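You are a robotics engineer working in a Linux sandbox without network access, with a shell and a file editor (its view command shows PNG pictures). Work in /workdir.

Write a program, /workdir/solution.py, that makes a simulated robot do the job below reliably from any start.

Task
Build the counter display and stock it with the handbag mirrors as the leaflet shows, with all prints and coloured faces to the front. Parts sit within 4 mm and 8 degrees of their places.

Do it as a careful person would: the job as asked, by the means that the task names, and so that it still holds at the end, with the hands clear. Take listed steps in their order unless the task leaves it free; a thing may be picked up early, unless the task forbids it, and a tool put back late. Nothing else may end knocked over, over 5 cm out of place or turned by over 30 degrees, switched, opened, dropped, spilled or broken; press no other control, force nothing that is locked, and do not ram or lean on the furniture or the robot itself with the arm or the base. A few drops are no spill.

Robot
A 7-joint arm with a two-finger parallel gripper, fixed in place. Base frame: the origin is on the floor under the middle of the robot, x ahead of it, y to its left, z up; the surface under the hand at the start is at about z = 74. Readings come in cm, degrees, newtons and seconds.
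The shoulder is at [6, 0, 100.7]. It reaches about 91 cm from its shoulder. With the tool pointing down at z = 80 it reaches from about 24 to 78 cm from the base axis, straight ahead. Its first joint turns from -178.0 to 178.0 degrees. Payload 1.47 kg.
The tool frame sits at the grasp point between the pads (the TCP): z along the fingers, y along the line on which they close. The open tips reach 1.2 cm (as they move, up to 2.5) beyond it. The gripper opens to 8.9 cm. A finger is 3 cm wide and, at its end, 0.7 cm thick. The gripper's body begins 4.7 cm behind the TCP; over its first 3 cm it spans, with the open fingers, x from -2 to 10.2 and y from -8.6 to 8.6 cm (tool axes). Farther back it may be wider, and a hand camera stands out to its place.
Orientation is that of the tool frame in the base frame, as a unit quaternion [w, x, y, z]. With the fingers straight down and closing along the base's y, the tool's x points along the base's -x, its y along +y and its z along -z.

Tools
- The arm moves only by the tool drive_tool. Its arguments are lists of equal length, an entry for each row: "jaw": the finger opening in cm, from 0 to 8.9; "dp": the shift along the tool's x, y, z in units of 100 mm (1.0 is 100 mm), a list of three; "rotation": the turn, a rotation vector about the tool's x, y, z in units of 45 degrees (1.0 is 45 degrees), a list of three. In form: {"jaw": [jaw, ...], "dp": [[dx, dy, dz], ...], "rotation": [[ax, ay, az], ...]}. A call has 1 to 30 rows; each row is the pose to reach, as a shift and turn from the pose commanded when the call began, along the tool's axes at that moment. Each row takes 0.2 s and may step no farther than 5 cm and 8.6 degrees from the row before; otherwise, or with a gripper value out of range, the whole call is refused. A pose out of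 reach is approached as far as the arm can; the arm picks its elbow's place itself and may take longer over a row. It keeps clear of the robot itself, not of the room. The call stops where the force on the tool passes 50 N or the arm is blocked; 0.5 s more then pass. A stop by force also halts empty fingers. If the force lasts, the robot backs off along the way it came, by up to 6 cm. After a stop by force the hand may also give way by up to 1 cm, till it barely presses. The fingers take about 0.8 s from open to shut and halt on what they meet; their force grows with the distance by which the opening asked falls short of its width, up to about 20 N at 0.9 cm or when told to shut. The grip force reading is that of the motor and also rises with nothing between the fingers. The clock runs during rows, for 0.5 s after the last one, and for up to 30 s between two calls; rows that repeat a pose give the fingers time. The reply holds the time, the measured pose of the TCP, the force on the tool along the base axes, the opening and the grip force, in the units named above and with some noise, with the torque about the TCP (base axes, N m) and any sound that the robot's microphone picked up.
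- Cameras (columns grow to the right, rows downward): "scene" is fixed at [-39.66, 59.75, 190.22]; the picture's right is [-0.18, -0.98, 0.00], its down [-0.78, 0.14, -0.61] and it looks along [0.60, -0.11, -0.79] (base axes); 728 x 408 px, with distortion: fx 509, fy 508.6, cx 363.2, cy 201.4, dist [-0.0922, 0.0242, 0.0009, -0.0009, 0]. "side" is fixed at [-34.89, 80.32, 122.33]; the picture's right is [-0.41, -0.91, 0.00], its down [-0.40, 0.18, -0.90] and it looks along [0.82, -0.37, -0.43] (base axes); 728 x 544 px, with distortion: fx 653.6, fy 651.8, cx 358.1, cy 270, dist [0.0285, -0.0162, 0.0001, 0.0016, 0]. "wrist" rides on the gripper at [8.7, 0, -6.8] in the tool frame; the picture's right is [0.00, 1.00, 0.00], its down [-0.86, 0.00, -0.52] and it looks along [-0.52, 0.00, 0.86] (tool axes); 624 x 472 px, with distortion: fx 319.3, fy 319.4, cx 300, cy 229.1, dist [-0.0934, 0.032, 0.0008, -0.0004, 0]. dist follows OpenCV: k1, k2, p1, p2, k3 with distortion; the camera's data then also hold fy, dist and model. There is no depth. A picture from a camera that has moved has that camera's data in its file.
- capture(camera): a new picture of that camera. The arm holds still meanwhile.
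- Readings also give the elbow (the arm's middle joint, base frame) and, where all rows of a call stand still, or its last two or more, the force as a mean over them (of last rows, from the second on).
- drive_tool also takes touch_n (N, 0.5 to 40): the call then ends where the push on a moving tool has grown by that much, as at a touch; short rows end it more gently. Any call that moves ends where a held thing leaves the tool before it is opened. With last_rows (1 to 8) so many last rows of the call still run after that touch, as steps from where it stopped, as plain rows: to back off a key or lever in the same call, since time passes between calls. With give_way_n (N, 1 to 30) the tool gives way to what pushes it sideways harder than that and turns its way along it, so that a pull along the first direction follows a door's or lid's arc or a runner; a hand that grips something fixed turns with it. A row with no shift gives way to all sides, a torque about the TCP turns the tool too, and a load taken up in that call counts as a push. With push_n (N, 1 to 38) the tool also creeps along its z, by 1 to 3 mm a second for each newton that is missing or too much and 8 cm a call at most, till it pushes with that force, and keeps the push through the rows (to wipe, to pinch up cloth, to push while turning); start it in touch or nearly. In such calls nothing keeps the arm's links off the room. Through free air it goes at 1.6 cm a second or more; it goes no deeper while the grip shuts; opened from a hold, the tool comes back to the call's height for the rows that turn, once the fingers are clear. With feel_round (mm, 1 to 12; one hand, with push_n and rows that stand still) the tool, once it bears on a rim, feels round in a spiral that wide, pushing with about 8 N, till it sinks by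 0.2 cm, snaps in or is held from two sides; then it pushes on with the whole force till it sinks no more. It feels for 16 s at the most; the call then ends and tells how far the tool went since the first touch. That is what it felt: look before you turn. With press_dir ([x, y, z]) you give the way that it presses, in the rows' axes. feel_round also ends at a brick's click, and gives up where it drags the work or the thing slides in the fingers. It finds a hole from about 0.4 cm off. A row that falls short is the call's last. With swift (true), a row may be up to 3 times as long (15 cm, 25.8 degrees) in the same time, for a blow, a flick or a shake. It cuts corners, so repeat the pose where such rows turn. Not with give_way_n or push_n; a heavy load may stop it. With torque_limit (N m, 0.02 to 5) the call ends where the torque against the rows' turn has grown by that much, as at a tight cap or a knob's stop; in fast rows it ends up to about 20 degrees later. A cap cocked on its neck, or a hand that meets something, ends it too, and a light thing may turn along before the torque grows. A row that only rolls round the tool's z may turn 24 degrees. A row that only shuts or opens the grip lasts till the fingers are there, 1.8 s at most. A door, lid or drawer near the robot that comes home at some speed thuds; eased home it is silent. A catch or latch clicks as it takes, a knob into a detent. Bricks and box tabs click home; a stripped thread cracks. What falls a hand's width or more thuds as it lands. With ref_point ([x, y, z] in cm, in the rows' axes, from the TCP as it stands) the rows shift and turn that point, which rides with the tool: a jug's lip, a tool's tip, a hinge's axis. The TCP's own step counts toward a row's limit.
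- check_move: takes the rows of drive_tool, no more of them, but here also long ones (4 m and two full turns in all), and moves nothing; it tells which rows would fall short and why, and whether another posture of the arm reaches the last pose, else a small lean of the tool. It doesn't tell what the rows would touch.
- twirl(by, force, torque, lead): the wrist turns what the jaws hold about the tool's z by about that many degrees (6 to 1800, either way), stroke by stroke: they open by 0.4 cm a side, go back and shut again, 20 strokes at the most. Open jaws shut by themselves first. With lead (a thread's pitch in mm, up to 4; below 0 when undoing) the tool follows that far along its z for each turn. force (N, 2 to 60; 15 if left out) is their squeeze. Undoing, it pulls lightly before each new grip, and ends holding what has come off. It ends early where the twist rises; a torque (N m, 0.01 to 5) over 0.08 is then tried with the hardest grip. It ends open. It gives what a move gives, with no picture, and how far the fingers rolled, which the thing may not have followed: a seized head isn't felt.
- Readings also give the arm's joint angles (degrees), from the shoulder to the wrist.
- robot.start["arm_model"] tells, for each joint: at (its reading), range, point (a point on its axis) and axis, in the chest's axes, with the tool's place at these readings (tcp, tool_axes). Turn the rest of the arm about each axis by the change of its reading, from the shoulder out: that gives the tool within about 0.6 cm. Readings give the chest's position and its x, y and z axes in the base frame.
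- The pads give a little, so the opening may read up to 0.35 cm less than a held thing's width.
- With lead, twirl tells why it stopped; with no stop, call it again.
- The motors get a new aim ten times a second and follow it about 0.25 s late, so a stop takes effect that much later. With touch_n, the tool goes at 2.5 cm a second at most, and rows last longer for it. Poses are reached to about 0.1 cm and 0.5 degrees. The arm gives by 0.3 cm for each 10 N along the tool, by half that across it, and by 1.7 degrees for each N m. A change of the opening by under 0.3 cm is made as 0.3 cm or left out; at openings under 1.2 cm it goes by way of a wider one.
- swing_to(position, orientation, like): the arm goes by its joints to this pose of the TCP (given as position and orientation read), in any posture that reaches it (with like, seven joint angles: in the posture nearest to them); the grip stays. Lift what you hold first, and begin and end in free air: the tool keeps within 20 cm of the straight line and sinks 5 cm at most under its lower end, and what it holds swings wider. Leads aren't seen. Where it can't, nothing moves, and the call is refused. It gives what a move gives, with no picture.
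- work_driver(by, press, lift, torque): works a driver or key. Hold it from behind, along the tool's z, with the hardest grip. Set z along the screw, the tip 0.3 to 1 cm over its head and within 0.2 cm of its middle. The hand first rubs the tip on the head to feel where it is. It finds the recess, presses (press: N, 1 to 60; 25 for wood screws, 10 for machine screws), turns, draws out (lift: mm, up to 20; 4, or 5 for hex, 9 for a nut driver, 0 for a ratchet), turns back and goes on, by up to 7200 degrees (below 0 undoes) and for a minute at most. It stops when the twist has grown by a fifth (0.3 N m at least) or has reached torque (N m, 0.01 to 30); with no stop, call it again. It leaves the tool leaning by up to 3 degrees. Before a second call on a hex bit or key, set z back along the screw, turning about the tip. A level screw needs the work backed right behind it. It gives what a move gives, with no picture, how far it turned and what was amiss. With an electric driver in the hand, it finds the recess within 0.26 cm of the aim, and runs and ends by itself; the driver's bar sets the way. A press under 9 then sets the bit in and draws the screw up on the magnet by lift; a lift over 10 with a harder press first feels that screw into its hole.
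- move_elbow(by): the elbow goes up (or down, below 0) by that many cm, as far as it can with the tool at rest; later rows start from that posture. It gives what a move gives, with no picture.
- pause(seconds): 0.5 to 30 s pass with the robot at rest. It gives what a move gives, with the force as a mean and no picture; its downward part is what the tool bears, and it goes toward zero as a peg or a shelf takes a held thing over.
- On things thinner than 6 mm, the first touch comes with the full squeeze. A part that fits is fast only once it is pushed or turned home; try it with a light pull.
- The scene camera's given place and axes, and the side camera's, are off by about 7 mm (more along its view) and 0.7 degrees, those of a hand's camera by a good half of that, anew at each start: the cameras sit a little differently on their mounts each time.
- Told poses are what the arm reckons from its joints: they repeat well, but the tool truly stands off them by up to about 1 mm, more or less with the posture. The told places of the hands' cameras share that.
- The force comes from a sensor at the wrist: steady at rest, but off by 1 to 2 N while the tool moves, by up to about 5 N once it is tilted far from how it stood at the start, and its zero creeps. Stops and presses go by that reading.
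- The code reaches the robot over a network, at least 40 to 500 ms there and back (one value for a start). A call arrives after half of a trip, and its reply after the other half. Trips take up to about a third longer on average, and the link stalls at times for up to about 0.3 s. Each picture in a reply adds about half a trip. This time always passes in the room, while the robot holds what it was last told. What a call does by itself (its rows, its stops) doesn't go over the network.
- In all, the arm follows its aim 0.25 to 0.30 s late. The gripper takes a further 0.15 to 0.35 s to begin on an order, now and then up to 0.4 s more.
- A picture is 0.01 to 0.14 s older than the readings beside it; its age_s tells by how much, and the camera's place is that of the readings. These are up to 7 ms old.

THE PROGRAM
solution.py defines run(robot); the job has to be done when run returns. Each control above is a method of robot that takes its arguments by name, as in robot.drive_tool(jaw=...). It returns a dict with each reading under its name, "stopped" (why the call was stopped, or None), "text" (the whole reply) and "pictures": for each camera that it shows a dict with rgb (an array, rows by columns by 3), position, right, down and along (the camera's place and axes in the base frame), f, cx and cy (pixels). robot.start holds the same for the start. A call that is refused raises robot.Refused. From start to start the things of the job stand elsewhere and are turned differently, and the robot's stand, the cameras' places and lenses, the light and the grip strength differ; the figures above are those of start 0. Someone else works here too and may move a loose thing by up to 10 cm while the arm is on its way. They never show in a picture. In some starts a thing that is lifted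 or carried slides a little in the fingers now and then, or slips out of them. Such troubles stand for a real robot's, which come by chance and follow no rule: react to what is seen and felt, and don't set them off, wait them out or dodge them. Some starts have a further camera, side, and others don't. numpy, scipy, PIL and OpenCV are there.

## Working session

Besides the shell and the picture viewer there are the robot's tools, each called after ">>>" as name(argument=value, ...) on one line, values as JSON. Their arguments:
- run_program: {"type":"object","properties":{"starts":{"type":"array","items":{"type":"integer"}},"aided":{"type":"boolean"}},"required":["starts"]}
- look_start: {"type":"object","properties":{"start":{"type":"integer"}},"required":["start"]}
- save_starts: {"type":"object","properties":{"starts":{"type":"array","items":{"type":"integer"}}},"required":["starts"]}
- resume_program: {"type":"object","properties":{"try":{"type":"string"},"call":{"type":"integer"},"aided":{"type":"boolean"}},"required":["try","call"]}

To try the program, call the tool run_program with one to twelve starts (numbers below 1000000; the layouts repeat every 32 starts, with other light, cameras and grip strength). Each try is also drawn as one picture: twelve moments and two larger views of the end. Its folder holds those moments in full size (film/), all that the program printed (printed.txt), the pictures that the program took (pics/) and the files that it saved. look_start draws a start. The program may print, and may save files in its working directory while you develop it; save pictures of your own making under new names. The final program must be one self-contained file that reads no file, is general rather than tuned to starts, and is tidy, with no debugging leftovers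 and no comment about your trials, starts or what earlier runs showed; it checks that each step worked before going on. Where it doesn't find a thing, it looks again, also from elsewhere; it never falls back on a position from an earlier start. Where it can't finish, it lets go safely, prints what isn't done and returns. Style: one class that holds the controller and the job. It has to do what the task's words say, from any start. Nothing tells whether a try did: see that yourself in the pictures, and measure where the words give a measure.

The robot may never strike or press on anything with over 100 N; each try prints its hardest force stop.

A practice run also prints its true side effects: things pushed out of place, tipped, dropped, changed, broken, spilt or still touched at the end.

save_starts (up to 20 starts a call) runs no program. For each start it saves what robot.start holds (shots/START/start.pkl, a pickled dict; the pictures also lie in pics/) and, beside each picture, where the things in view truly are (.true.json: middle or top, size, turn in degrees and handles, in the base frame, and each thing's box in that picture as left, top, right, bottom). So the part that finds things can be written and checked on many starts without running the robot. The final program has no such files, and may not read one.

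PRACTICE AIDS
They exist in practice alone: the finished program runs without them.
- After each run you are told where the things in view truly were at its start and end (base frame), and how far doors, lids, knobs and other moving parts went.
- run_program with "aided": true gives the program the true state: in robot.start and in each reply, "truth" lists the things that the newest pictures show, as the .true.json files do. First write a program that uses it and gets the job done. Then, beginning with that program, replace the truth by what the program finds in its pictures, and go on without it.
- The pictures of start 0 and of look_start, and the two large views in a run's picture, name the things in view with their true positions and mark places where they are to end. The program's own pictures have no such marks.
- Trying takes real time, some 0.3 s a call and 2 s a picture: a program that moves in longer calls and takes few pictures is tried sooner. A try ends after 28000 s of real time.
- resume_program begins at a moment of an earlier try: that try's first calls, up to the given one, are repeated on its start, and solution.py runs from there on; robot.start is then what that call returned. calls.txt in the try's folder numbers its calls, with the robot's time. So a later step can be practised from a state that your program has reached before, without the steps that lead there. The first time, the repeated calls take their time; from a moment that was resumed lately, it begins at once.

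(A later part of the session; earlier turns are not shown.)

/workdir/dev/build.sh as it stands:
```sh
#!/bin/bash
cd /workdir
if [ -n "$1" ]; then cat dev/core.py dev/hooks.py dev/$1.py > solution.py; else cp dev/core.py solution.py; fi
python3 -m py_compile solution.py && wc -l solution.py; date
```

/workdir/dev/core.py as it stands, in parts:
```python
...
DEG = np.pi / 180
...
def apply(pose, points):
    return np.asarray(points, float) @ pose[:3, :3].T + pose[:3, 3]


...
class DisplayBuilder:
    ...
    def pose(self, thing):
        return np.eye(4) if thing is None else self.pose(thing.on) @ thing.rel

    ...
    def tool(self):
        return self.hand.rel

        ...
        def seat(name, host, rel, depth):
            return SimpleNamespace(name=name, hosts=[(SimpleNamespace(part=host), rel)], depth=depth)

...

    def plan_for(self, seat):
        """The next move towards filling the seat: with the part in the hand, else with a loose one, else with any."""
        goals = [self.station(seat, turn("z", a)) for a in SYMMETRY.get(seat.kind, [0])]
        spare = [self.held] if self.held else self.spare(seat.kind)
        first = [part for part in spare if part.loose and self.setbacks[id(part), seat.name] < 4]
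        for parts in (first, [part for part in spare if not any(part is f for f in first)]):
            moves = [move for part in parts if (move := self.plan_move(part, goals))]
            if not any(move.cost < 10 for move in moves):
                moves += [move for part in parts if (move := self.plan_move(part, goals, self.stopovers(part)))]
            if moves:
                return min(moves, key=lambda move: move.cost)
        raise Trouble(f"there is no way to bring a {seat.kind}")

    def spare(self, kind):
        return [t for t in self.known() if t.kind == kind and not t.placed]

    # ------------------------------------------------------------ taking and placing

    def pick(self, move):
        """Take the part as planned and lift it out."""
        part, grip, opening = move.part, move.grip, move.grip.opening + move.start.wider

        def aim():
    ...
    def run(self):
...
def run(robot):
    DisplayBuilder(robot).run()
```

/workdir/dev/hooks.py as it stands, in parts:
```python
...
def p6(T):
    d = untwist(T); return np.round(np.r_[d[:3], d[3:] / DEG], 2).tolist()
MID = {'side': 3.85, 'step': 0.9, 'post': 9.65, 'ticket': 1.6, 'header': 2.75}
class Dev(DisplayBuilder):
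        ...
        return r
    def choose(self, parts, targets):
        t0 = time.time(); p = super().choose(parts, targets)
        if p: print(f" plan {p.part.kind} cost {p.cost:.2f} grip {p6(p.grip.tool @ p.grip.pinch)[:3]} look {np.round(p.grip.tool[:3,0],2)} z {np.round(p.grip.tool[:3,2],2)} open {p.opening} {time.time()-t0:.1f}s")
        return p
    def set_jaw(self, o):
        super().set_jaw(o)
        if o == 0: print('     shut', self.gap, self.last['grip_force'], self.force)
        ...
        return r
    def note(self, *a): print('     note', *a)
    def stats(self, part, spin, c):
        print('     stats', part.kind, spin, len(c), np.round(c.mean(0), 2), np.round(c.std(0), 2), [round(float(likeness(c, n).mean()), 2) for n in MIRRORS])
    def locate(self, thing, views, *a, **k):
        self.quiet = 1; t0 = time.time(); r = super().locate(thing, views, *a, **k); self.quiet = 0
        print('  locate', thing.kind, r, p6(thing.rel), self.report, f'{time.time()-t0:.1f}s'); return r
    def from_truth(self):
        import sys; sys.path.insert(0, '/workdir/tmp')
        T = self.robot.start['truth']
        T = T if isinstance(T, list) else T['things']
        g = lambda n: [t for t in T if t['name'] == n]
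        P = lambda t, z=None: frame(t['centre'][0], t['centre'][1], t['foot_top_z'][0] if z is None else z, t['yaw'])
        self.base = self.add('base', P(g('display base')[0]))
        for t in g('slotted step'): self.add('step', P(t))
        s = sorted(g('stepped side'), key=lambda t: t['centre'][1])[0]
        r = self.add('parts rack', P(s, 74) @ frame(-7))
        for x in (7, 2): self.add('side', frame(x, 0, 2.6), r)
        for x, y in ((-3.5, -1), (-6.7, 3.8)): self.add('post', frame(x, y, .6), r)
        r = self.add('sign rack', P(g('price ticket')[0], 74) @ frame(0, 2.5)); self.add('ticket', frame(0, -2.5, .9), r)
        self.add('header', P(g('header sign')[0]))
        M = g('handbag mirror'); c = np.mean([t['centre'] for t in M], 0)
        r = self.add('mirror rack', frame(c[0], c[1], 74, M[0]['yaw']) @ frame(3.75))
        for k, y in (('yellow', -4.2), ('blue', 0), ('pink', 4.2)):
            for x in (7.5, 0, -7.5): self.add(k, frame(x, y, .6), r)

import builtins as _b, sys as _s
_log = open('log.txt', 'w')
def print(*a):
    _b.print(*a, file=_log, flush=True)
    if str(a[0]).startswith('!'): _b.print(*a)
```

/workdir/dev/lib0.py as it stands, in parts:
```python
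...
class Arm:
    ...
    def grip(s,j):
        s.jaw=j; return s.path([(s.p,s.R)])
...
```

```bash
cd /workdir && sed -n 786,828p dev/core.py; echo ......; sed -n 1294,1310p dev/core.py; cat dev/exp7.py; cat dev/lg.py; cat dev/mv.py
```

```text
            shifts = np.r_[shifts, np.repeat(shifts, 1500 // keep, 0) + self.random.normal(0, scatter, (1500 // keep * keep, 6)) * spread]
        return best

    def fit(self, group, views, spread, axes=None, start=None, calibrate=False):
        """Fit group[0], with the other things of the group riding along, to the views.

        spread is the doubt in its pose (cm and degrees) along the axes, which are its own
        unless given; for a held thing, poses are in the tool frame. Returns the pose, the share
        of edges found, how many were in sight, and the doubt that remains.
        """
        thing, held = group[0], group[0].on is self.hand
        rels = [inv(self.pose(thing)) @ self.pose(t) for t in group]
        edges = np.vstack([moved(rel, t.model.edges) for rel, t in zip(rels, group)])
        boxes = grown(np.concatenate([rel @ t.model.boxes for rel, t in zip(rels, group)]), -0.015)
        pose = prior = start if start is not None else thing.rel if held else self.pose(thing)
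        axes = prior if axes is None else axes
        spread = np.array(spread, float) * [1, 1, 1, DEG, DEG, DEG]
        doubt = np.r_[spread, 0.4, 0.4, 0.5, 0.6 * DEG, 0.6 * DEG, 0.6 * DEG] if calibrate else spread
        others = [self.blockers(view, group) for view in views]

        def sights():
            for view, blockers in zip(views, others):
                origin = view.tool if held else np.eye(4)
                seen = self.outline(view, moved(origin @ pose, edges), np.concatenate([origin @ pose @ boxes, blockers]))
                if len(seen.points):
                    yield view, seen, self.pixel_motion(seen, origin @ axes)

        first = list(sights())
        if sum(len(motion) for _, _, motion in first) < 12:
            return SimpleNamespace(pose=pose, share=0.0, count=0, doubt=np.diag(spread ** 2))
        blur = max(np.percentile(np.linalg.norm(motion * spread, axis=(1, 2)), 80) for _, _, motion in first)
        if blur > 2.5 and not calibrate:
            pose = axes @ twist(self.best_shift(first, spread)) @ inv(axes) @ pose
        for reach in (6, 5, 4, 3, 2, 2) if calibrate else (4, 3, 2, 1.6, 1.6):
            rows, offsets, weights, trust = [np.zeros((0, len(doubt)))], [[]], [[]], [[]]
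            for view, seen, motion in sights():
                lead = np.zeros(seen.pixels.shape)
                if reach == 6:
                    lead = motion @ self.best_shift([(view, seen, motion)], np.array([0.7, 0.7, 0.5, 0.005, 0.005, 0.015]))
                if calibrate:
                    motion = np.concatenate([motion, -self.pixel_motion(seen, self.camera(view))], 2)
                seen.pixels += lead
                offset, strength = self.nearest_edges(view, seen, reach)
......
                    slot = seat(f"slot {k}", rack, rel, rack.model.hull[:, 2].max() - apply(rel, part.model.hull)[:, 2].min())
                    stations += [self.station(slot, turn("z", a), 1.0) for a in SYMMETRY.get(part.kind, (0, 180))]
        spots = self.random.dirichlet(np.full(len(self.area), 0.25), 300) @ self.area
        merit = np.array([gap_between(frame(*spot, self.table) @ box(-1, 1, -1, 1, 0, 20)[None], obstacles, 14) for spot in spots])
        merit -= 0.4 * np.maximum(np.abs(np.linalg.norm(spots - self.shoulder[:2], axis=1) - 48) - 6, 0)
        for k in range(3):
            spot = spots[merit.argmax()]
            merit[np.linalg.norm(spots - spot, axis=1) < 10] = -np.inf
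            ground = seat(f"spot {k}", None, frame(*spot, self.table), 0.0)
            for rest, yaw in product(RESTS[part.kind], range(0, 360, 30)):
                extent = np.ptp(apply(rest, part.model.hull), axis=0)
                station = self.station(ground, turn("z", yaw) @ rest, 0.5 * extent[2] / extent[:2].min())
                if gap_between(station.pose @ part.model.solid, obstacles) > 2:
                    stations.append(station)
        return stations

    def station_cost(self, part, station, grip, obstacles):
def run(robot):
    b = Dev(robot); rng = np.random.default_rng(int(abs(b.joints[0]) * 1e4)); drops = []
    b.survey()
    for kind in ('yellow', 'side', 'ticket', 'pink', 'post', 'step', 'blue', 'header', 'side', 'post', 'step', 'pink', 'yellow', 'blue'):
        try:
            parts = b.of_kind(kind); part = parts[rng.integers(len(parts))]
            plan = b.choose([part], [b.pose(part)])
            if plan is None: continue
            b.pick(plan)
            way = unit((np.array([55, 5, 0]) - b.tool[:3, 3]) * [1, 1, 0])
            h = rng.uniform(5, 11); d = rng.uniform(0, 5)
            up = frame(z=h) @ b.aim
            if b.inverse(up, b.joints) is None: up = frame(*way * 5) @ up
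            b.glide(up)
            end = frame(*way * d + [0, 0, 3]) @ b.aim
            b.jaw = min(8.9, plan.grip.width + 1.0)
            b.follow(between(b.aim, end, np.linspace(0, 1, 6)[1:]))
            P = b.pose(part); b.things = [t for t in b.things if t is not part]
            b.robot.pause(seconds=2); b.set_jaw(8.9)
            target = np.r_[apply(P, part.model.boxes[:, :3, 3].mean(0))[:2], b.table + 1]
            a = heading(target - b.shoulder)
            V = [b.look_at(target, a + s, p, 32) for s, p in ((180, 85), (-100, 62), (100, 62), (20, 60))]
            drops.append((kind, P, [v.n for v in V if v is not None])); pickle.dump(drops, open('drops.pkl', 'wb'))
        except Trouble as e:
            print('! trouble', kind, e)
            if b.riders(b.hand): b.things = [t for t in b.things if t.on is not b.hand]
            b.glide(frame(z=8) @ b.aim)
    print('!', len(drops))
"""per seat: tries, truth offsets"""
import sys,re,glob,numpy as np
for f in sorted(glob.glob(f'/workdir/runs/{int(sys.argv[1]):03d}_start{sys.argv[2] if len(sys.argv)>2 else "*"}/log.txt')):
    o=f.split('/')[-2]+': '; big=[]
    for blk in open(f).read().split('\n== ')[1:]:
        name=blk.split('\n')[0]; n=blk.count("glide 0.1 {")
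        o+=''.join(w[0] for w in name.split()[:2] if w[0].isalpha())+str(n)+' '
        T=[np.array(m.split(),float) for m in re.findall(r'off\(tool axes\) \[(.*?)\]',blk)]
        if len(T)>1 and np.ptp(T,axis=0).max()>0.22: big.append((name,np.round(T,1).tolist()[:5]))
    print(o)
    for b in big: print('    ',*b)
"""mv.py "[(run,view),...]" cols scale overlay"""
from vs import *
a=sys.argv; ims=[]
for r,n in eval(a[1]):
    b,v=load(r,n); im=np.ascontiguousarray(draw(b,v,float(a[3]),None if int(a[4]) else []))
    cv2.putText(im,f'{r}:{n}',(5,18),0,.6,(255,0,0),2); ims.append(im)
sheet(ims,int(a[2]))
```

```bash
cd /workdir && python3 - <<'EOF'
s=open('dev/hooks.py').read()
a=s.index("    def choose(self"); b=s.index("    def set_jaw(self")
s=s[:a]+'''    def plan_for(self, seat):
        t0 = time.time(); p = super().plan_for(seat); G = p.start.pose @ p.grip.tool; E = p.end.pose @ p.grip.tool
        print(f" plan {p.part.kind} -> {p.end.name} cost {p.cost:.2f} pinch {p6(p.grip.tool @ p.grip.pinch)[:3]} w {p.grip.width} gcost {p.grip.cost} look {np.round(p.grip.tool[:3,0],2)} z {np.round(p.grip.tool[:3,2],2)} worldz {np.round(G[:3,2],2)} -> {np.round(E[:3,2],2)} open {p.grip.opening} {time.time()-t0:.1f}s")
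        return p
    def fill(self, seat):
        print('\\n==', seat.name, 't', self.last['t']); super().fill(seat)
    def inspect(self):
        print('\\n== inspect', 't', self.last['t']); super().inspect()
    def search(self, thing, views, centre, radius):
        q = getattr(self, 'quiet', 0); self.quiet = 1; t0 = time.time(); r = super().search(thing, views, centre, radius); self.quiet = q
        print(f"  search {thing.kind} r {radius} v{[v.n for v in views]} share {r.share:.2f} n {r.count} {p6(r.pose)} {time.time()-t0:.1f}s {self.true_off(thing, r.pose, views)}"); return r
    def true_off(self, thing, pose, views):
        T = [t for v in views for t in (getattr(v, 'truth', None) or [])]
        if not T: return ''
        c = apply(pose, [0, 0, MID.get(thing.kind, 3.0)]); t = min(T, key=lambda t: np.linalg.norm(c - t['centre']))
        return f"TRUE {t['name']} off {np.round(t['centre'] - c, 2)} tilt {t['tilt']} vs {np.arccos(min(1, pose[2, 2])) / DEG:.0f}"
    def right_way_round(self, thing, views):
        r = super().right_way_round(thing, views)
        print(f"!  found? {thing.kind} v{[v.n for v in views]} share {r.share:.2f} n {r.count} {p6(r.pose)} {self.true_off(thing, r.pose, views)}"); return r
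'''+s[b:]
s=s.replace("p6(thing.rel), self.report,","p6(thing.rel),")
a=s.index("    def note(self"); b=s.index("    def locate(self")
s=s[:a]+s[b:]
a=s.index("    def from_truth(self"); b=s.index("import builtins")
s=s[:a]+"\n"+s[b:]
s=s.replace("if str(a[0]).startswith('!'): _b.print(*a)","if str(a[0])[:1] == '!' or str(a[0])[:1].isupper(): _b.print(*a)")
open('dev/hooks.py','w').write(s)
open('dev/exp8.py','w').write('''def run(robot):
    b = Dev(robot); b.run(); print('! t', b.last['t'], 'views', b.nv)
''')
EOF
dev/build.sh exp8
```

```text
1673 solution.py
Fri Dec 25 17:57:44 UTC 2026
```

>>> run_program(starts=[12,14,33,35,36,37], aided=true)

```text
start 12: the program ran to its end; ended at 687 s after 336 calls; force stops 0; side effects: none; picture: runs/019_start12/film.png
truly, at the start (base frame, cm): display base middle [48.5, 2.1, 75.0], turned 163.0 degrees; stepped side middle [62.2, 30.6, 80.4], turned -82.0 degrees; sign post middle [60.4, 35.9, 84.3], turned 98.0 degrees; stepped side middle [62.9, 25.6, 80.4], turned -82.0 degrees; sign post middle [64.7, 39.7, 84.3], turned 98.0 degrees; slotted step middle [30.7, -33.5, 74.9], turned -89.0 degrees; slotted step middle [40.5, -31.0, 74.9], turned -89.0 degrees; slotted step middle [46.8, -29.4, 74.9], turned -90.0 degrees; header sign middle [58.7, -32.6, 77.2], turned -93.0 degrees; price ticket middle [54.0, -32.4, 76.5], turned -93.0 degrees; handbag mirror middle [36.4, 38.3, 77.6], turned -98.0 degrees; handbag mirror middle [40.6, 37.7, 77.6], turned -98.0 degrees; handbag mirror middle [44.7, 37.1, 77.6], turned -98.0 degrees; handbag mirror middle [39.5, 30.2, 77.6], turned -98.0 degrees; handbag mirror middle [43.7, 29.6, 77.6], turned -98.0 degrees; handbag mirror middle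 [35.4, 30.8, 77.6], turned -98.0 degrees
truly, at the end (base frame, cm): display base middle [48.5, 2.1, 75.0], turned 163.0 degrees; stepped side middle [59.1, -1.1, 80.1], turned 163.0 degrees; sign post middle [54.2, -7.9, 84.4], turned -17.0 degrees; stepped side middle [70.5, 21.6, 76.3], turned 98.0 degrees; sign post middle [37.9, -3.0, 84.4], turned -131.0 degrees; slotted step middle [30.7, -33.5, 74.9], turned -89.0 degrees; slotted step middle [40.5, -31.0, 74.9], turned -89.0 degrees; slotted step middle [46.8, -29.4, 74.9], turned -90.0 degrees; header sign middle [46.0, -5.4, 93.9], turned 163.0 degrees; price ticket middle [50.8, 10.0, 76.8], turned 163.0 degrees; handbag mirror middle [36.4, 38.3, 77.6], turned -98.0 degrees; handbag mirror middle [40.6, 37.7, 77.6], turned -98.0 degrees; handbag mirror middle [44.7, 37.1, 77.6], turned -98.0 degrees; handbag mirror middle [39.5, 30.2, 77.6], turned -98.0 degrees; handbag mirror middle [43.7, 29.6, 77.6], turned -98.0 degrees; handbag mirror middle [35.4, 30.8, 77.6], turned -98.0 degrees
Left side: the side slipped out of the fingers.
!  found? side v[24, 25] share 0.48 n 382 [72.39, 55.46, 74.55, -114.27, 10.63, -131.98] TRUE sign post off [-11.5  -15.64   9.2 ] tilt 0 vs 82
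!  found? side v[32, 33] share 0.41 n 378 [60.9, 54.71, 78.82, -132.97, -9.72, 109.68] TRUE sign post off [  7.58 -15.12   6.2 ] tilt 0 vs 101
The side is not to be found.
!  found? side v[53, 54] share 0.45 n 410 [62.04, 55.26, 75.39, -120.04, -16.15, 117.21] TRUE sign post off [  6.51 -15.6    9.  ] tilt 0 vs 91
The side is not to be found.
Right side: there is no way to bring a side.
!  found? side v[67, 68] share 0.37 n 396 [59.63, 55.39, 74.18, 129.56, -3.14, -122.81] TRUE sign post off [  8.92 -15.71  10.33] tilt 0 vs 93
The side is not to be found.
Right side: there is no way to bring a side.
Right side: there is no way to bring a side.
Right side: there is no way to bring a side.
Right side: there is no way to bring a side.
Right side: there is no way to bring a side.
Right side: there is no way to bring a side.
Right side: there is no way to bring a side.
Right side: there is no way to bring a side.
Right side: there is no way to bring a side.
Right side: there is no way to bring a side.
Right side: there is no way to bring a side.
Right side: there is no way to bring a side.
Not done: right side, bottom step, middle step, top step, pink mirror of the top row, yellow mirror of the top row, blue mirror of the top row, blue mirror of the middle row, pink mirror of the middle row, yellow mirror of the middle row, yellow mirror of the bottom row, blue mirror of the bottom row, pink mirror of the bottom row.
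! t 686.8 views 97

start 14: the program ran to its end; ended at 918 s after 543 calls; force stops 0; side effects: none; picture: runs/019_start14/film.png
truly, at the start (base frame, cm): display base middle [50.9, -1.0, 75.0], turned -15.0 degrees; stepped side middle [55.6, 26.7, 80.4], turned -93.0 degrees; sign post middle [54.9, 32.2, 84.3], turned 87.0 degrees; stepped side middle [55.4, 21.7, 80.4], turned -93.0 degrees; sign post middle [59.8, 35.2, 84.3], turned 87.0 degrees; slotted step middle [32.1, -41.6, 74.9], turned 89.0 degrees; slotted step middle [39.5, -32.6, 74.9], turned -93.0 degrees; slotted step middle [47.3, -33.0, 74.9], turned -98.0 degrees; header sign middle [66.6, -25.7, 76.7], turned 105.0 degrees; price ticket middle [55.0, -34.0, 76.5], turned -90.0 degrees; handbag mirror middle [35.7, 34.3, 77.6], turned -92.0 degrees; handbag mirror middle [39.9, 34.2, 77.6], turned -92.0 degrees; handbag mirror middle [44.1, 34.0, 77.6], turned -92.0 degrees; handbag mirror middle [39.7, 26.7, 77.6], turned -92.0 degrees; handbag mirror middle [43.9, 26.5, 77.6], turned -92.0 degrees; handbag mirror middle [35.5, 26.8, 77.6], turned -92.0 degrees
truly, at the end (base frame, cm): display base middle [50.9, -1.0, 75.0], turned -15.0 degrees; stepped side middle [61.8, -3.9, 80.1], turned -15.0 degrees; sign post middle [44.7, 8.9, 84.4], turned -105.0 degrees; stepped side middle [40.1, 1.9, 80.1], turned -15.0 degrees; sign post middle [61.2, 4.5, 84.4], turned -45.0 degrees; slotted step middle [51.0, -1.1, 82.0], turned -15.0 degrees; slotted step middle [49.9, -5.1, 79.0], turned -15.0 degrees; slotted step middle [52.1, 3.0, 85.0], turned -15.0 degrees; header sign middle [52.9, 6.7, 93.9], turned -15.0 degrees; price ticket middle [48.8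, -8.9, 76.8], turned -15.0 degrees; handbag mirror middle [43.5, -3.4, 81.7], turned -16.0 degrees; handbag mirror middle [58.6, 1.4, 87.7], turned -15.0 degrees; handbag mirror middle [51.0, -1.1, 84.7], turned -16.0 degrees; handbag mirror middle [50.0, -5.1, 81.7], turned -15.0 degrees; handbag mirror middle [45.7, 4.7, 87.7], turned -15.0 degrees; handbag mirror middle [57.5, -2.8, 84.7], turned -14.0 degrees
Blue mirror of the top row: the blue slipped out of the fingers.
!  found? blue v[88, 89, 90, 91] share 0.69 n 301 [40.06, 34.12, 74.8, 0.33, -0.62, -91.06] TRUE handbag mirror off [-0.03 -0.03 -0.2 ] tilt 0 vs 1
The display is built and stocked.
! t 918.2 views 138

start 33: the program ran to its end; ended at 812 s after 489 calls; force stops 0; side effects: none; picture: runs/019_start33/film.png
truly, at the start (base frame, cm): display base middle [37.9, 40.0, 75.0], turned 36.0 degrees; stepped side middle [24.2, 67.0, 80.4], turned -46.0 degrees; sign post middle [19.6, 70.2, 84.3], turned 134.0 degrees; stepped side middle [27.7, 63.4, 80.4], turned -46.0 degrees; sign post middle [20.9, 75.8, 84.3], turned 134.0 degrees; slotted step middle [50.2, 9.9, 74.9], turned -46.0 degrees; slotted step middle [54.5, 14.9, 74.9], turned -44.0 degrees; slotted step middle [61.7, 19.5, 74.9], turned -50.0 degrees; header sign middle [64.6, 41.9, 76.7], turned 141.0 degrees; price ticket middle [69.0, 22.2, 76.5], turned -48.0 degrees; handbag mirror middle [3.0, 56.6, 77.6], turned -37.0 degrees; handbag mirror middle [5.5, 60.0, 77.6], turned -37.0 degrees; handbag mirror middle [8.1, 63.3, 77.6], turned -37.0 degrees; handbag mirror middle [11.5, 55.4, 77.6], turned -37.0 degrees; handbag mirror middle [14.0, 58.8, 77.6], turned -37.0 degrees; handbag mirror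 middle [9.0, 52.1, 77.6], turned -37.0 degrees
truly, at the end (base frame, cm): display base middle [37.9, 40.0, 75.0], turned 36.0 degrees; stepped side middle [47.0, 46.6, 80.1], turned 36.0 degrees; sign post middle [26.3, 41.4, 84.4], turned 36.0 degrees; stepped side middle [29.0, 33.4, 80.1], turned 36.0 degrees; sign post middle [40.1, 51.4, 84.4], turned 66.0 degrees; slotted step middle [40.5, 36.5, 79.0], turned 36.0 degrees; slotted step middle [38.1, 40.0, 82.0], turned -144.0 degrees; slotted step middle [35.6, 43.4, 85.0], turned -144.0 degrees; header sign middle [33.3, 46.5, 93.9], turned 36.0 degrees; price ticket middle [42.8, 33.4, 76.8], turned 37.0 degrees; handbag mirror middle [43.6, 43.9, 84.7], turned 36.0 degrees; handbag mirror middle [32.7, 36.1, 84.7], turned 37.0 degrees; handbag mirror middle [30.3, 39.4, 87.7], turned 36.0 degrees; handbag mirror middle [41.1, 47.4, 87.7], turned 37.0 degrees; handbag mirror middle [38.2, 40.0, 84.7], turned 36.0 degrees; handbag mirror middle [35.7, 43.4, 87.7], turned 36.0 degrees
The display is built and stocked.
! t 811.6 views 125

start 35: the program ran to its end; ended at 1027 s after 564 calls; force stops 0; side effects: none; picture: runs/019_start35/film.png
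truly, at the start (base frame, cm): display base middle [41.2, -14.9, 75.0], turned -91.0 degrees; stepped side middle [56.9, 16.3, 80.4], turned -72.0 degrees; sign post middle [54.3, 21.2, 84.3], turned 108.0 degrees; stepped side middle [58.5, 11.5, 80.4], turned -72.0 degrees; sign post middle [57.9, 25.7, 84.3], turned 108.0 degrees; slotted step middle [28.6, -43.2, 74.9], turned 92.0 degrees; slotted step middle [34.8, -44.5, 74.9], turned -92.0 degrees; slotted step middle [40.9, -50.6, 74.9], turned 88.0 degrees; header sign middle [57.5, -11.5, 76.7], turned -96.0 degrees; price ticket middle [50.7, -46.3, 76.5], turned -94.0 degrees; handbag mirror middle [29.9, 22.7, 77.6], turned -93.0 degrees; handbag mirror middle [34.1, 22.4, 77.6], turned -93.0 degrees; handbag mirror middle [38.3, 22.2, 77.6], turned -93.0 degrees; handbag mirror middle [33.7, 14.9, 77.6], turned -93.0 degrees; handbag mirror middle [37.9, 14.7, 77.6], turned -93.0 degrees; handbag mirror middle [29.5, 15.2, 77.6], turned -93.0 degrees
truly, at the end (base frame, cm): display base middle [41.2, -14.9, 75.0], turned -91.0 degrees; stepped side middle [41.1, -26.1, 80.1], turned -91.0 degrees; sign post middle [49.1, -23.5, 84.4], turned 89.0 degrees; stepped side middle [41.4, -3.7, 80.1], turned -91.0 degrees; sign post middle [49.3, -6.5, 84.4], turned 82.0 degrees; slotted step middle [37.0, -14.9, 79.0], turned 89.0 degrees; slotted step middle [41.2, -14.9, 82.0], turned -91.0 degrees; slotted step middle [45.4, -15.0, 85.0], turned -91.0 degrees; header sign middle [49.2, -15.1, 93.9], turned -91.0 degrees; price ticket middle [33.0, -14.7, 76.8], turned -91.0 degrees; handbag mirror middle [45.3, -15.1, 87.7], turned -91.0 degrees; handbag mirror middle [45.3, -21.8, 87.7], turned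 -90.0 degrees; handbag mirror middle [45.4, -8.4, 87.7], turned -90.0 degrees; handbag mirror middle [41.3, -8.3, 84.7], turned -91.0 degrees; handbag mirror middle [41.2, -15.0, 84.7], turned -91.0 degrees; handbag mirror middle [41.1, -21.7, 84.7], turned -91.0 degrees
Survey: the step is not to be seen.
Header sign: the header slipped out of the fingers.
!  found? header v[76, 77, 78, 79] share 0.84 n 637 [57.58, -11.66, 74.08, -0.1, -0.05, -95.85] TRUE header sign off [ 0.01  0.05 -0.13] tilt 0 vs 0
The display is built and stocked.
! t 1027.2 views 144

start 36: the program ran to its end; ended at 1803 s after 1094 calls; force stops 0; side effects: none; picture: runs/019_start36/film.png
truly, at the start (base frame, cm): display base middle [44.0, 29.6, 75.0], turned -49.0 degrees; stepped side middle [29.9, 59.6, 80.4], turned -35.0 degrees; sign post middle [24.8, 61.9, 84.3], turned 145.0 degrees; stepped side middle [34.1, 56.7, 80.4], turned -35.0 degrees; sign post middle [24.9, 67.6, 84.3], turned 145.0 degrees; slotted step middle [49.5, 2.9, 74.9], turned -44.0 degrees; slotted step middle [65.6, -3.1, 74.9], turned -40.0 degrees; slotted step middle [66.2, 9.0, 74.9], turned -45.0 degrees; header sign middle [77.8, 26.8, 76.7], turned -53.0 degrees; price ticket middle [70.0, 14.8, 76.5], turned -45.0 degrees; handbag mirror middle [7.4, 44.8, 77.6], turned -43.0 degrees; handbag mirror middle [10.3, 47.9, 77.6], turned -43.0 degrees; handbag mirror middle [13.2, 51.0, 77.6], turned -43.0 degrees; handbag mirror middle [15.8, 42.8, 77.6], turned -43.0 degrees; handbag mirror middle [18.7, 45.8, 77.6], turned -43.0 degrees; handbag mirror middle [12.9, 39.7, 77.6], turned -43.0 degrees
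truly, at the end (base frame, cm): display base middle [44.0, 29.6, 75.0], turned -49.0 degrees; stepped side middle [51.4, 21.1, 80.1], turned -49.0 degrees; sign post middle [44.5, 41.2, 84.4], turned 70.0 degrees; stepped side middle [36.7, 38.0, 80.1], turned -49.0 degrees; sign post middle [55.6, 28.3, 84.4], turned 161.0 degrees; slotted step middle [40.9, 26.8, 79.0], turned 131.0 degrees; slotted step middle [44.0, 29.7, 82.0], turned -49.0 degrees; slotted step middle [47.2, 32.4, 85.0], turned -49.0 degrees; header sign middle [50.1, 34.8, 93.9], turned -49.0 degrees; price ticket middle [37.8, 24.2, 76.8], turned -49.0 degrees; handbag mirror middle [47.2, 32.4, 87.7], turned -49.0 degrees; handbag mirror middle [56.2, 73.3, 74.8], turned 140.0 degrees; handbag mirror middle [42.8, 37.4, 87.7], turned -49.0 degrees; handbag mirror middle [51.6, 27.4, 87.7], turned -49.0 degrees; handbag mirror middle [44.1, 29.6, 84.7], turned -49.0 degrees; handbag mirror middle [48.5, 24.6, 84.7], turned -49.0 degrees
 step.
Top step: the fingers met something beside the step.
Top step: the fingers met something beside the step.
Top step: the fingers met something beside the step.
Blue mirror of the top row: the blue slipped out of the fingers.
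!  found? blue v[109, 110, 111, 112] share 0.67 n 339 [10.43, 48.03, 76.72, 98.32, -22.13, -30.1] TRUE handbag mirror off [-0.11 -0.16 -0.14] tilt 90 vs 99
Blue mirror of the middle row: the blue was missed by the fingers.
!  found? blue v[125, 126, 127, 128] share 0.64 n 348 [8.25, 49.8, 76.7, 97.22, -17.84, -26.15] TRUE handbag mirror off [-0.15 -0.18 -0.2 ] tilt 90 vs 98
Blue mirror of the middle row: the blue was missed by the fingers.
!  found? blue v[135, 136, 137, 138] share 0.63 n 358 [6.85, 50.59, 76.52, 94.08, -21.94, -13.22] TRUE handbag mirror off [-0.23 -0.12 -0.09] tilt 90 vs 96
Blue mirror of the middle row: the blue does not go in.
Blue mirror of the middle row: the blue does not go in.
Blue mirror of the middle row: the blue does not go in.
Blue mirror of the middle row: the blue slipped out of the fingers.
!  found? blue v[204, 205, 206] share 0.36 n 271 [78.15, -19.37, 73.92, 64.66, 31.77, 30.82] TRUE stepped side off [-28.82  42.51   5.21] tilt 0 vs 71
The blue is not to be found.
The blue is not to be found.
Blue mirror of the bottom row: there is no way to bring a blue.
!  found? blue v[252, 253, 254, 255] share 0.39 n 204 [35.86, 57.1, 79.2, 70.48, -111.27, 0.77] TRUE stepped side off [  2.71 -17.88   2.89] tilt 0 vs 132
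!  found? blue v[260, 261] share 0.37 n 186 [99.35, -12.39, 74.04, 45.27, 39.06, 14.03] TRUE stepped side off [-49.89  35.2    4.54] tilt 0 vs 60
The blue is not to be found.
Blue mirror of the bottom row: there is no way to bring a blue.
Blue mirror of the bottom row: there is no way to bring a blue.
Blue mirror of the bottom row: there is no way to bring a blue.
Blue mirror of the bottom row: there is no way to bring a blue.
Blue mirror of the bottom row: there is no way to bring a blue.
Blue mirror of the bottom row: there is no way to bring a blue.
Blue mirror of the bottom row: there is no way to bring a blue.
Blue mirror of the bottom row: there is no way to bring a blue.
Blue mirror of the bottom row: there is no way to bring a blue.
Blue mirror of the bottom row: there is no way to bring a blue.
Blue mirror of the bottom row: there is no way to bring a blue.
Blue mirror of the bottom row: there is no way to bring a blue.
Not done: blue mirror of the bottom row.
! t 1803.5 views 272

start 37: the program ran to its end; ended at 883 s after 511 calls; force stops 0; side effects: none; picture: runs/019_start37/film.png
truly, at the start (base frame, cm): display base middle [40.6, -10.7, 75.0], turned 89.0 degrees; stepped side middle [55.9, 16.2, 80.4], turned -92.0 degrees; sign post middle [55.1, 21.8, 84.3], turned 88.0 degrees; stepped side middle [55.7, 11.2, 80.4], turned -92.0 degrees; sign post middle [60.0, 24.8, 84.3], turned 88.0 degrees; slotted step middle [31.9, -40.8, 74.9], turned -90.0 degrees; slotted step middle [38.9, -43.0, 74.9], turned -89.0 degrees; slotted step middle [46.1, -43.5, 74.9], turned -94.0 degrees; header sign middle [70.7, -41.1, 76.7], turned -95.0 degrees; price ticket middle [53.6, -40.1, 76.5], turned -90.0 degrees; handbag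 mirror middle [35.9, 27.5, 77.6], turned -95.0 degrees; handbag mirror middle [40.1, 27.1, 77.6], turned -95.0 degrees; handbag mirror middle [44.2, 26.7, 77.6], turned -95.0 degrees; handbag mirror middle [39.3, 19.6, 77.6], turned -95.0 degrees; handbag mirror middle [43.5, 19.2, 77.6], turned -95.0 degrees; handbag mirror middle [35.2, 20.0, 77.6], turned -95.0 degrees
truly, at the end (base frame, cm): display base middle [40.6, -10.7, 75.0], turned 89.0 degrees; stepped side middle [40.8, 0.5, 80.1], turned 89.0 degrees; sign post middle [51.5, -11.1, 74.7], turned -1.0 degrees; stepped side middle [40.2, -21.9, 80.1], turned 89.0 degrees; sign post middle [74.1, -9.1, 74.7], turned 7.0 degrees; slotted step middle [36.3, -10.6, 85.0], turned -91.0 degrees; slotted step middle [44.7, -10.8, 79.0], turned 89.0 degrees; slotted step middle [40.5, -10.7, 82.0], turned -91.0 degrees; header sign middle [70.7, -41.1, 76.7], turned -95.0 degrees; price ticket middle [48.7, -10.9, 76.8], turned 89.0 degrees; handbag mirror middle [40.7, -4.0, 84.7], turned 89.0 degrees; handbag mirror middle [40.3, -17.4, 84.7], turned 89.0 degrees; handbag mirror middle [40.5, -10.7, 84.7], turned 88.0 degrees; handbag mirror middle [36.4, -3.8, 87.7], turned 88.0 degrees; handbag mirror middle [36.1, -17.3, 87.7], turned 88.0 degrees; handbag mirror middle [36.2, -10.6, 87.7], turned 89.0 degrees
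Left post: the post slipped out of the fingers.
!  found? post v[50, 51, 52, 53] share 0.66 n 452 [51.27, -17.81, 74.84, 1.22, 127.16, 126.3] TRUE sign post off [ 0.04 -2.94 -0.07] tilt 90 vs 90
Left post: the post slipped out of the fingers.
!  found? post v[65, 66, 67, 68] share 0.73 n 556 [72.82, 0.52, 74.77, 49.0, -100.19, 105.55] TRUE sign post off [ 0.08 -0.04 -0.07] tilt 90 vs 90
Left post: there is no way to bring a post.
Left post: there is no way to bring a post.
Left post: there is no way to bring a post.
Left post: there is no way to bring a post.
Left post: there is no way to bring a post.
Left post: there is no way to bring a post.
Left post: there is no way to bring a post.
Left post: there is no way to bring a post.
Left post: there is no way to bring a post.
Left post: there is no way to bring a post.
Left post: there is no way to bring a post.
Right post: there is no way to bring a post.
Right post: there is no way to bring a post.
Right post: there is no way to bring a post.
Right post: there is no way to bring a post.
Right post: there is no way to bring a post.
Right post: there is no way to bring a post.
Right post: there is no way to bring a post.
Right post: there is no way to bring a post.
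Right post: there is no way to bring a post.
Right post: there is no way to bring a post.
Right post: there is no way to bring a post.
Right post: there is no way to bring a post.
Right post: there is no way to bring a post.
Not done: left post, right post, header sign.
! t 883.3 views 133
```

```bash
cd /workdir && grep -n -v "^     glide\|^   reply t [0-9.]*  \[\]" runs/019_start12/log.txt | sed -n '/== left side/,$p' | cut -c1-230 | head -70; cd dev && python3 mv.py "[('19_12',n) for n in (19,20,21,22,23,24)]" 3 0.8 0
```

```text
29:== left side t 73.8
30: plan side -> left side cost 0.26 pinch [0.0, 3.7, 6.2] w 0.8 gcost 0 look [-0.  1. -0.] z [ 0. -0. -1.] worldz [-0. -0. -1.] -> [ 0. -0. -1.] open 2.4 0.1s
31:   fit parts rack+4 v[13] share 0.81 n 531 d [-0.02, -0.03, 0.05, 0.09, -0.02, 0.01] sd [0.01, 0.01, 0.02, 0.06, 0.08, 0.06] 0.1s
32:   fit side+0 v[13] share 0.88 n 146 d [-0.0, 0.05, -0.01, 0.16, 0.06, -0.05] sd [0.01, 0.03, 0.03, 0.12, 0.09, 0.07] 0.0s
34:   fit parts rack+4 v[14] share 0.80 n 279 d [-0.03, -0.02, 0.0, -0.03, 0.13, -0.04] sd [0.01, 0.01, 0.01, 0.05, 0.06, 0.05] 0.1s
35:   fit side+0 v[14] share 0.85 n 158 d [0.07, -0.02, -0.02, -0.02, -0.16, 0.55] sd [0.01, 0.04, 0.02, 0.19, 0.06, 0.04] 0.0s
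36:     shut 0.8 25.9 [ 0.03  0.24 -0.1 ]
37:     TRUTH v15 stepped side off(tool axes) [ 0.14  0.06 -0.08] dz 0.08 tilt 0 vs 0 yaw 0 gap 0.8
38:   fit side*+0 v[15] share 0.90 n 68 d [0.04, 0.05, 0.02, 0.09, -0.02, 0.05] sd [0.01, 0.02, 0.01, 0.08, 0.13, 0.42] 0.1s
39:   fit side*+0 v[15] share 0.90 n 68 d [0.03, 0.05, -0.56, 0.08, 0.18, 0.05] sd [0.02, 0.02, 0.02, 0.08, 0.17, 0.41] 0.0s
40:   reply t 95.7 stopped in row 5: the held thing left the tool; the commanded pose is  []
41:Left side: the side slipped out of the fingers.
42:  search side r 12 v[16, 17, 18, 19] share 0.26 n 702 [56.25, 26.64, 77.32, -116.65, 2.9, -114.08] 10.9s TRUE stepped side off [2.17 3.25 3.09] tilt 0 vs 90
43:  search side r 22 v[20, 21, 22, 23] share 0.38 n 718 [79.26, 55.01, 76.19, -129.57, -13.06, 106.91] 13.9s TRUE sign post off [-10.78 -15.52   8.81] tilt 0 vs 101
44:  search side r 2 v[24, 25] share 0.47 n 382 [72.42, 55.46, 74.55, -115.64, 9.61, -132.22] 4.6s TRUE sign post off [-11.54 -15.62   9.25] tilt 0 vs 82
45:   fit side+0 v[24, 25] share 0.48 n 382 d [-0.04, 0.01, 0.04, 1.2, -0.6, 0.27] sd [0.07, 0.04, 0.11, 0.99, 1.02, 0.55] 0.0s
46:   fit side+0 v[24, 25] share 0.36 n 389 d [-0.04, 0.02, -0.1, 0.31, -0.83, -0.02] sd [0.07, 0.06, 0.11, 1.03, 1.0, 0.62] 0.0s
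47:   fit side+0 v[24, 25] share 0.35 n 468 d [0.02, -0.06, 0.2, -0.39, -1.11, 0.98] sd [0.07, 0.06, 0.11, 1.09, 1.08, 0.71] 0.0s
48:   fit side+0 v[24, 25] share 0.45 n 428 d [0.1, -0.02, 0.17, 0.17, -0.79, 0.47] sd [0.07, 0.04, 0.11, 0.96, 1.06, 0.51] 0.0s
49:!  found? side v[24, 25] share 0.48 n 382 [72.39, 55.46, 74.55, -114.27, 10.63, -131.98] TRUE sign post off [-11.5  -15.64   9.2 ] tilt 0 vs 82
50:  search side r 78 v[26, 27, 28, 29, 30, 31] share 0.38 n 647 [61.13, 55.21, 75.94, -133.31, -10.76, 108.63] 20.8s TRUE sign post off [  7.34 -15.61   9.13] tilt 0 vs 102
51:  search side r 2 v[32, 33] share 0.35 n 359 [60.93, 54.71, 78.77, -132.67, -10.16, 109.44] 5.3s TRUE sign post off [  7.55 -15.12   6.25] tilt 0 vs 101
52:   fit side+0 v[32, 33] share 0.41 n 378 d [-0.03, -0.0, 0.04, -0.47, -0.0, -0.01] sd [0.04, 0.02, 0.1, 0.99, 1.18, 0.37] 0.1s
53:   fit side+0 v[32, 33] share 0.30 n 391 d [-0.04, 0.01, 0.05, -0.16, 0.05, -0.37] sd [0.04, 0.03, 0.11, 1.07, 1.26, 0.51] 0.1s
54:   fit side+0 v[32, 33] share 0.24 n 360 d [0.06, -0.06, -0.11, 0.29, 0.37, -1.93] sd [0.03, 0.03, 0.1, 1.17, 1.24, 0.46] 0.1s
55:   fit side+0 v[32, 33] share 0.34 n 359 d [0.16, -0.01, 0.12, -0.13, 0.48, -0.24] sd [0.03, 0.02, 0.1, 1.01, 1.2, 0.36] 0.1s
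56:!  found? side v[32, 33] share 0.41 n 378 [60.9, 54.71, 78.82, -132.97, -9.72, 109.68] TRUE sign post off [  7.58 -15.12   6.2 ] tilt 0 vs 101
57:The side is not to be found.
58: plan side -> left side cost 0.46 pinch [0.0, 3.7, 6.2] w 0.8 gcost 0 look [-0. -1. -0.] z [ 0.  0. -1.] worldz [-0.  0. -1.] -> [ 0. -0. -1.] open 2.4 0.1s
59:   fit parts rack+3 v[34] share 0.79 n 500 d [0.07, 0.07, 0.04, -0.1, -0.2, 0.12] sd [0.01, 0.01, 0.01, 0.06, 0.05, 0.06] 0.1s
60:   fit side+0 v[34] share 0.91 n 161 d [0.0, -0.02, -0.02, -0.04, 0.03, -0.03] sd [0.02, 0.02, 0.02, 0.22, 0.21, 0.14] 0.0s
62:   fit parts rack+3 v[35] share 0.81 n 283 d [-0.03, 0.02, -0.05, 0.01, 0.02, 0.06] sd [0.01, 0.01, 0.01, 0.04, 0.05, 0.05] 0.1s
63:   fit side+0 v[35] share 0.84 n 154 d [-0.0, 0.03, 0.02, 0.41, 0.05, 0.04] sd [0.02, 0.01, 0.01, 0.15, 0.16, 0.13] 0.0s
64:     shut 0.8 25.5 [ 0.25 -0.14 -0.11]
65:     TRUTH v36 stepped side off(tool axes) [-0.18 -0.05 -0.03] dz 0.03 tilt 0 vs 0 yaw -0 gap 0.8
66:   fit side*+0 v[36] share 0.84 n 117 d [-0.04, 0.06, 0.0, 0.01, -0.17, -0.07] sd [0.01, 0.01, 0.01, 0.19, 0.11, 0.14] 0.1s
67:   fit side*+0 v[36] share 0.85 n 117 d [-0.02, 0.06, -0.65, 0.0, -0.5, -0.07] sd [0.01, 0.01, 0.01, 0.2, 0.14, 0.14] 0.0s
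68:     TRUTH v37 stepped side off(tool axes) [-0.04 -0.01 -0.04] dz 0.04 tilt 1 vs 0 yaw 0 gap 0.8
69:   fit base+0 v[37] share 0.94 n 100 d [0.0, 0.01, 0.01, -0.02, 0.03, -0.01] sd [0.01, 0.02, 0.03, 0.14, 0.11, 0.08] 0.1s
70:   fit side*+0 v[37] share 0.86 n 117 d [-0.04, 0.05, -0.0, 0.13, -0.2, 0.02] sd [0.01, 0.01, 0.01, 0.19, 0.11, 0.14] 0.0s
71:   fit side*+0 v[37] share 0.88 n 117 d [-0.02, 0.05, -0.65, 0.13, -0.53, 0.01] sd [0.01, 0.01, 0.01, 0.2, 0.13, 0.14] 0.0s
73:     TRUTH v38 stepped side off(tool axes) [-0.05  0.01  0.01] dz -0.01 tilt 1 vs 0 yaw 0 gap 0.8
74:   fit base+0 v[38] share 0.86 n 70 d [0.04, 0.03, -0.0, -0.0, 0.0, -0.0] sd [0.01, 0.02, 0.03, 0.13, 0.11, 0.09] 0.3s
75:   fit side*+0 v[38] share 0.86 n 117 d [-0.04, 0.04, -0.0, 0.1, -0.21, 0.06] sd [0.01, 0.01, 0.01, 0.19, 0.11, 0.13] 0.1s
76:   fit side*+0 v[38] share 0.89 n 117 d [-0.02, 0.04, -0.65, 0.11, -0.53, 0.05] sd [0.01, 0.01, 0.01, 0.19, 0.13, 0.14] 0.1s
78:   reply t 264.5 stopped in row 19: the force on the tool changed by as much as was ask []
80:     seated [-0.02, -0.05, 0.13, -0.01, 0.07, 0.04]
81:   fit base+1 v[39] share 0.89 n 300 d [-0.02, -0.02, -0.02, 0.07, 0.0, 0.0] sd [0.01, 0.01, 0.02, 0.09, 0.06, 0.05] 0.3s
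82:   fit side+0 v[39] share 0.90 n 171 d [0.01, -0.01, -0.01, -0.21, -0.08, -0.06] sd [0.02, 0.02, 0.02, 0.21, 0.21, 0.15] 0.1s
83:
84:== right side t 270.7
85:  search side r 12 v[40, 41, 42, 43] share 0.00 n 0 [59.08, -1.13, 76.24, -0.01, 0.05, 162.92] 11.8s TRUE stepped side off [0.02 0.02 0.01] tilt 0 vs 0
86:  search side r 22 v[44, 45, 46, 47] share 0.31 n 719 [60.89, 28.02, 76.16, -90.18, -3.0, -151.13] 12.1s TRUE stepped side off [ 5.33 -1.97  4.11] tilt 41 vs 62
87:  search side r 78 v[48, 49, 50, 51, 52] share 0.37 n 691 [62.09, 55.24, 75.54, -121.84, -15.07, 116.65] 20.0s TRUE sign post off [  6.45 -15.59   8.92] tilt 0 vs 92
88:  search side r 2 v[53, 54] share 0.44 n 410 [62.04, 55.25, 75.43, -121.02, -15.49, 116.68] 5.2s TRUE sign post off [  6.51 -15.6    9.  ] tilt 0 vs 92
89:   fit side+0 v[53, 54] share 0.45 n 410 d [-0.0, -0.0, -0.0, 0.52, 0.69, 0.23] sd [0.03, 0.03, 0.09, 0.91, 1.11, 0.39] 0.1s
90:   fit side+0 v[53, 54] share 0.24 n 433 d [0.01, 0.01, -0.05, 0.7, 0.19, 0.27] sd [0.03, 0.04, 0.12, 1.08, 1.29, 0.53] 0.1s
91:   fit side+0 v[53, 54] share 0.20 n 380 d [-0.01, -0.08, 0.05, 0.23, 0.22, -0.97] sd [0.03, 0.04, 0.12, 1.17, 1.32, 0.48] 0.1s
92:   fit side+0 v[53, 54] share 0.37 n 377 d [0.24, -0.0, -0.0, 0.58, 0.57, 0.41] sd [0.03, 0.03, 0.1, 1.04, 1.1, 0.42] 0.1s
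93:!  found? side v[53, 54] share 0.45 n 410 [62.04, 55.26, 75.39, -120.04, -16.15, 117.21] TRUE sign post off [  6.51 -15.6    9.  ] tilt 0 vs 91
94:The side is not to be found.
95:Right side: there is no way to bring a side.
96:  search side r 12 v[55, 56, 57, 58] share 0.00 n 0 [59.08, -1.13, 76.24, -0.01, 0.05, 162.92] 15.6s TRUE stepped side off [0.02 0.02 0.01] tilt 0 vs 0
97:  search side r 22 v[59, 60, 61, 62] share 0.33 n 723 [67.43, 4.09, 75.24, -0.04, -0.08, -8.29] 16.2s TRUE stepped side off [-8.33 -5.2   1.01] tilt 0 vs 0
98:  search side r 78 v[63, 64, 65, 66] share 0.42 n 577 [52.42, 55.17, 75.73, -109.64, 21.32, -123.02] 17.5s TRUE sign post off [  8.46 -15.36   8.15] tilt 0 vs 84
99:  search side r 2 v[67, 68] share 0.36 n 396 [59.62, 55.38, 74.26, 130.08, -2.91, -122.74] 4.9s TRUE sign post off [  8.92 -15.71  10.26] tilt 0 vs 93
100:   fit side+0 v[67, 68] share 0.37 n 396 d [0.0, 0.0, -0.07, -0.34, 0.27, 0.11] sd [0.02, 0.02, 0.11, 0.99, 1.27, 0.23] 0.1s
101:   fit side+0 v[67, 68] share 0.27 n 401 d [-0.04, 0.01, -0.09, -0.48, 0.35, 0.48] sd [0.02, 0.03, 0.1, 0.98, 1.2, 0.3] 0.1s
102:   fit side+0 v[67, 68] share 0.25 n 394 d [-0.12, -0.1, -0.09, 0.07, 0.04, -2.21] sd [0.02, 0.04, 0.1, 1.09, 1.19, 0.24] 0.1s
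103:   fit side+0 v[67, 68] share 0.30 n 391 d [-0.12, -0.02, -0.03, -0.1, -0.04, -1.99] sd [0.02, 0.02, 0.11, 1.1, 1.29, 0.26] 0.1s
```

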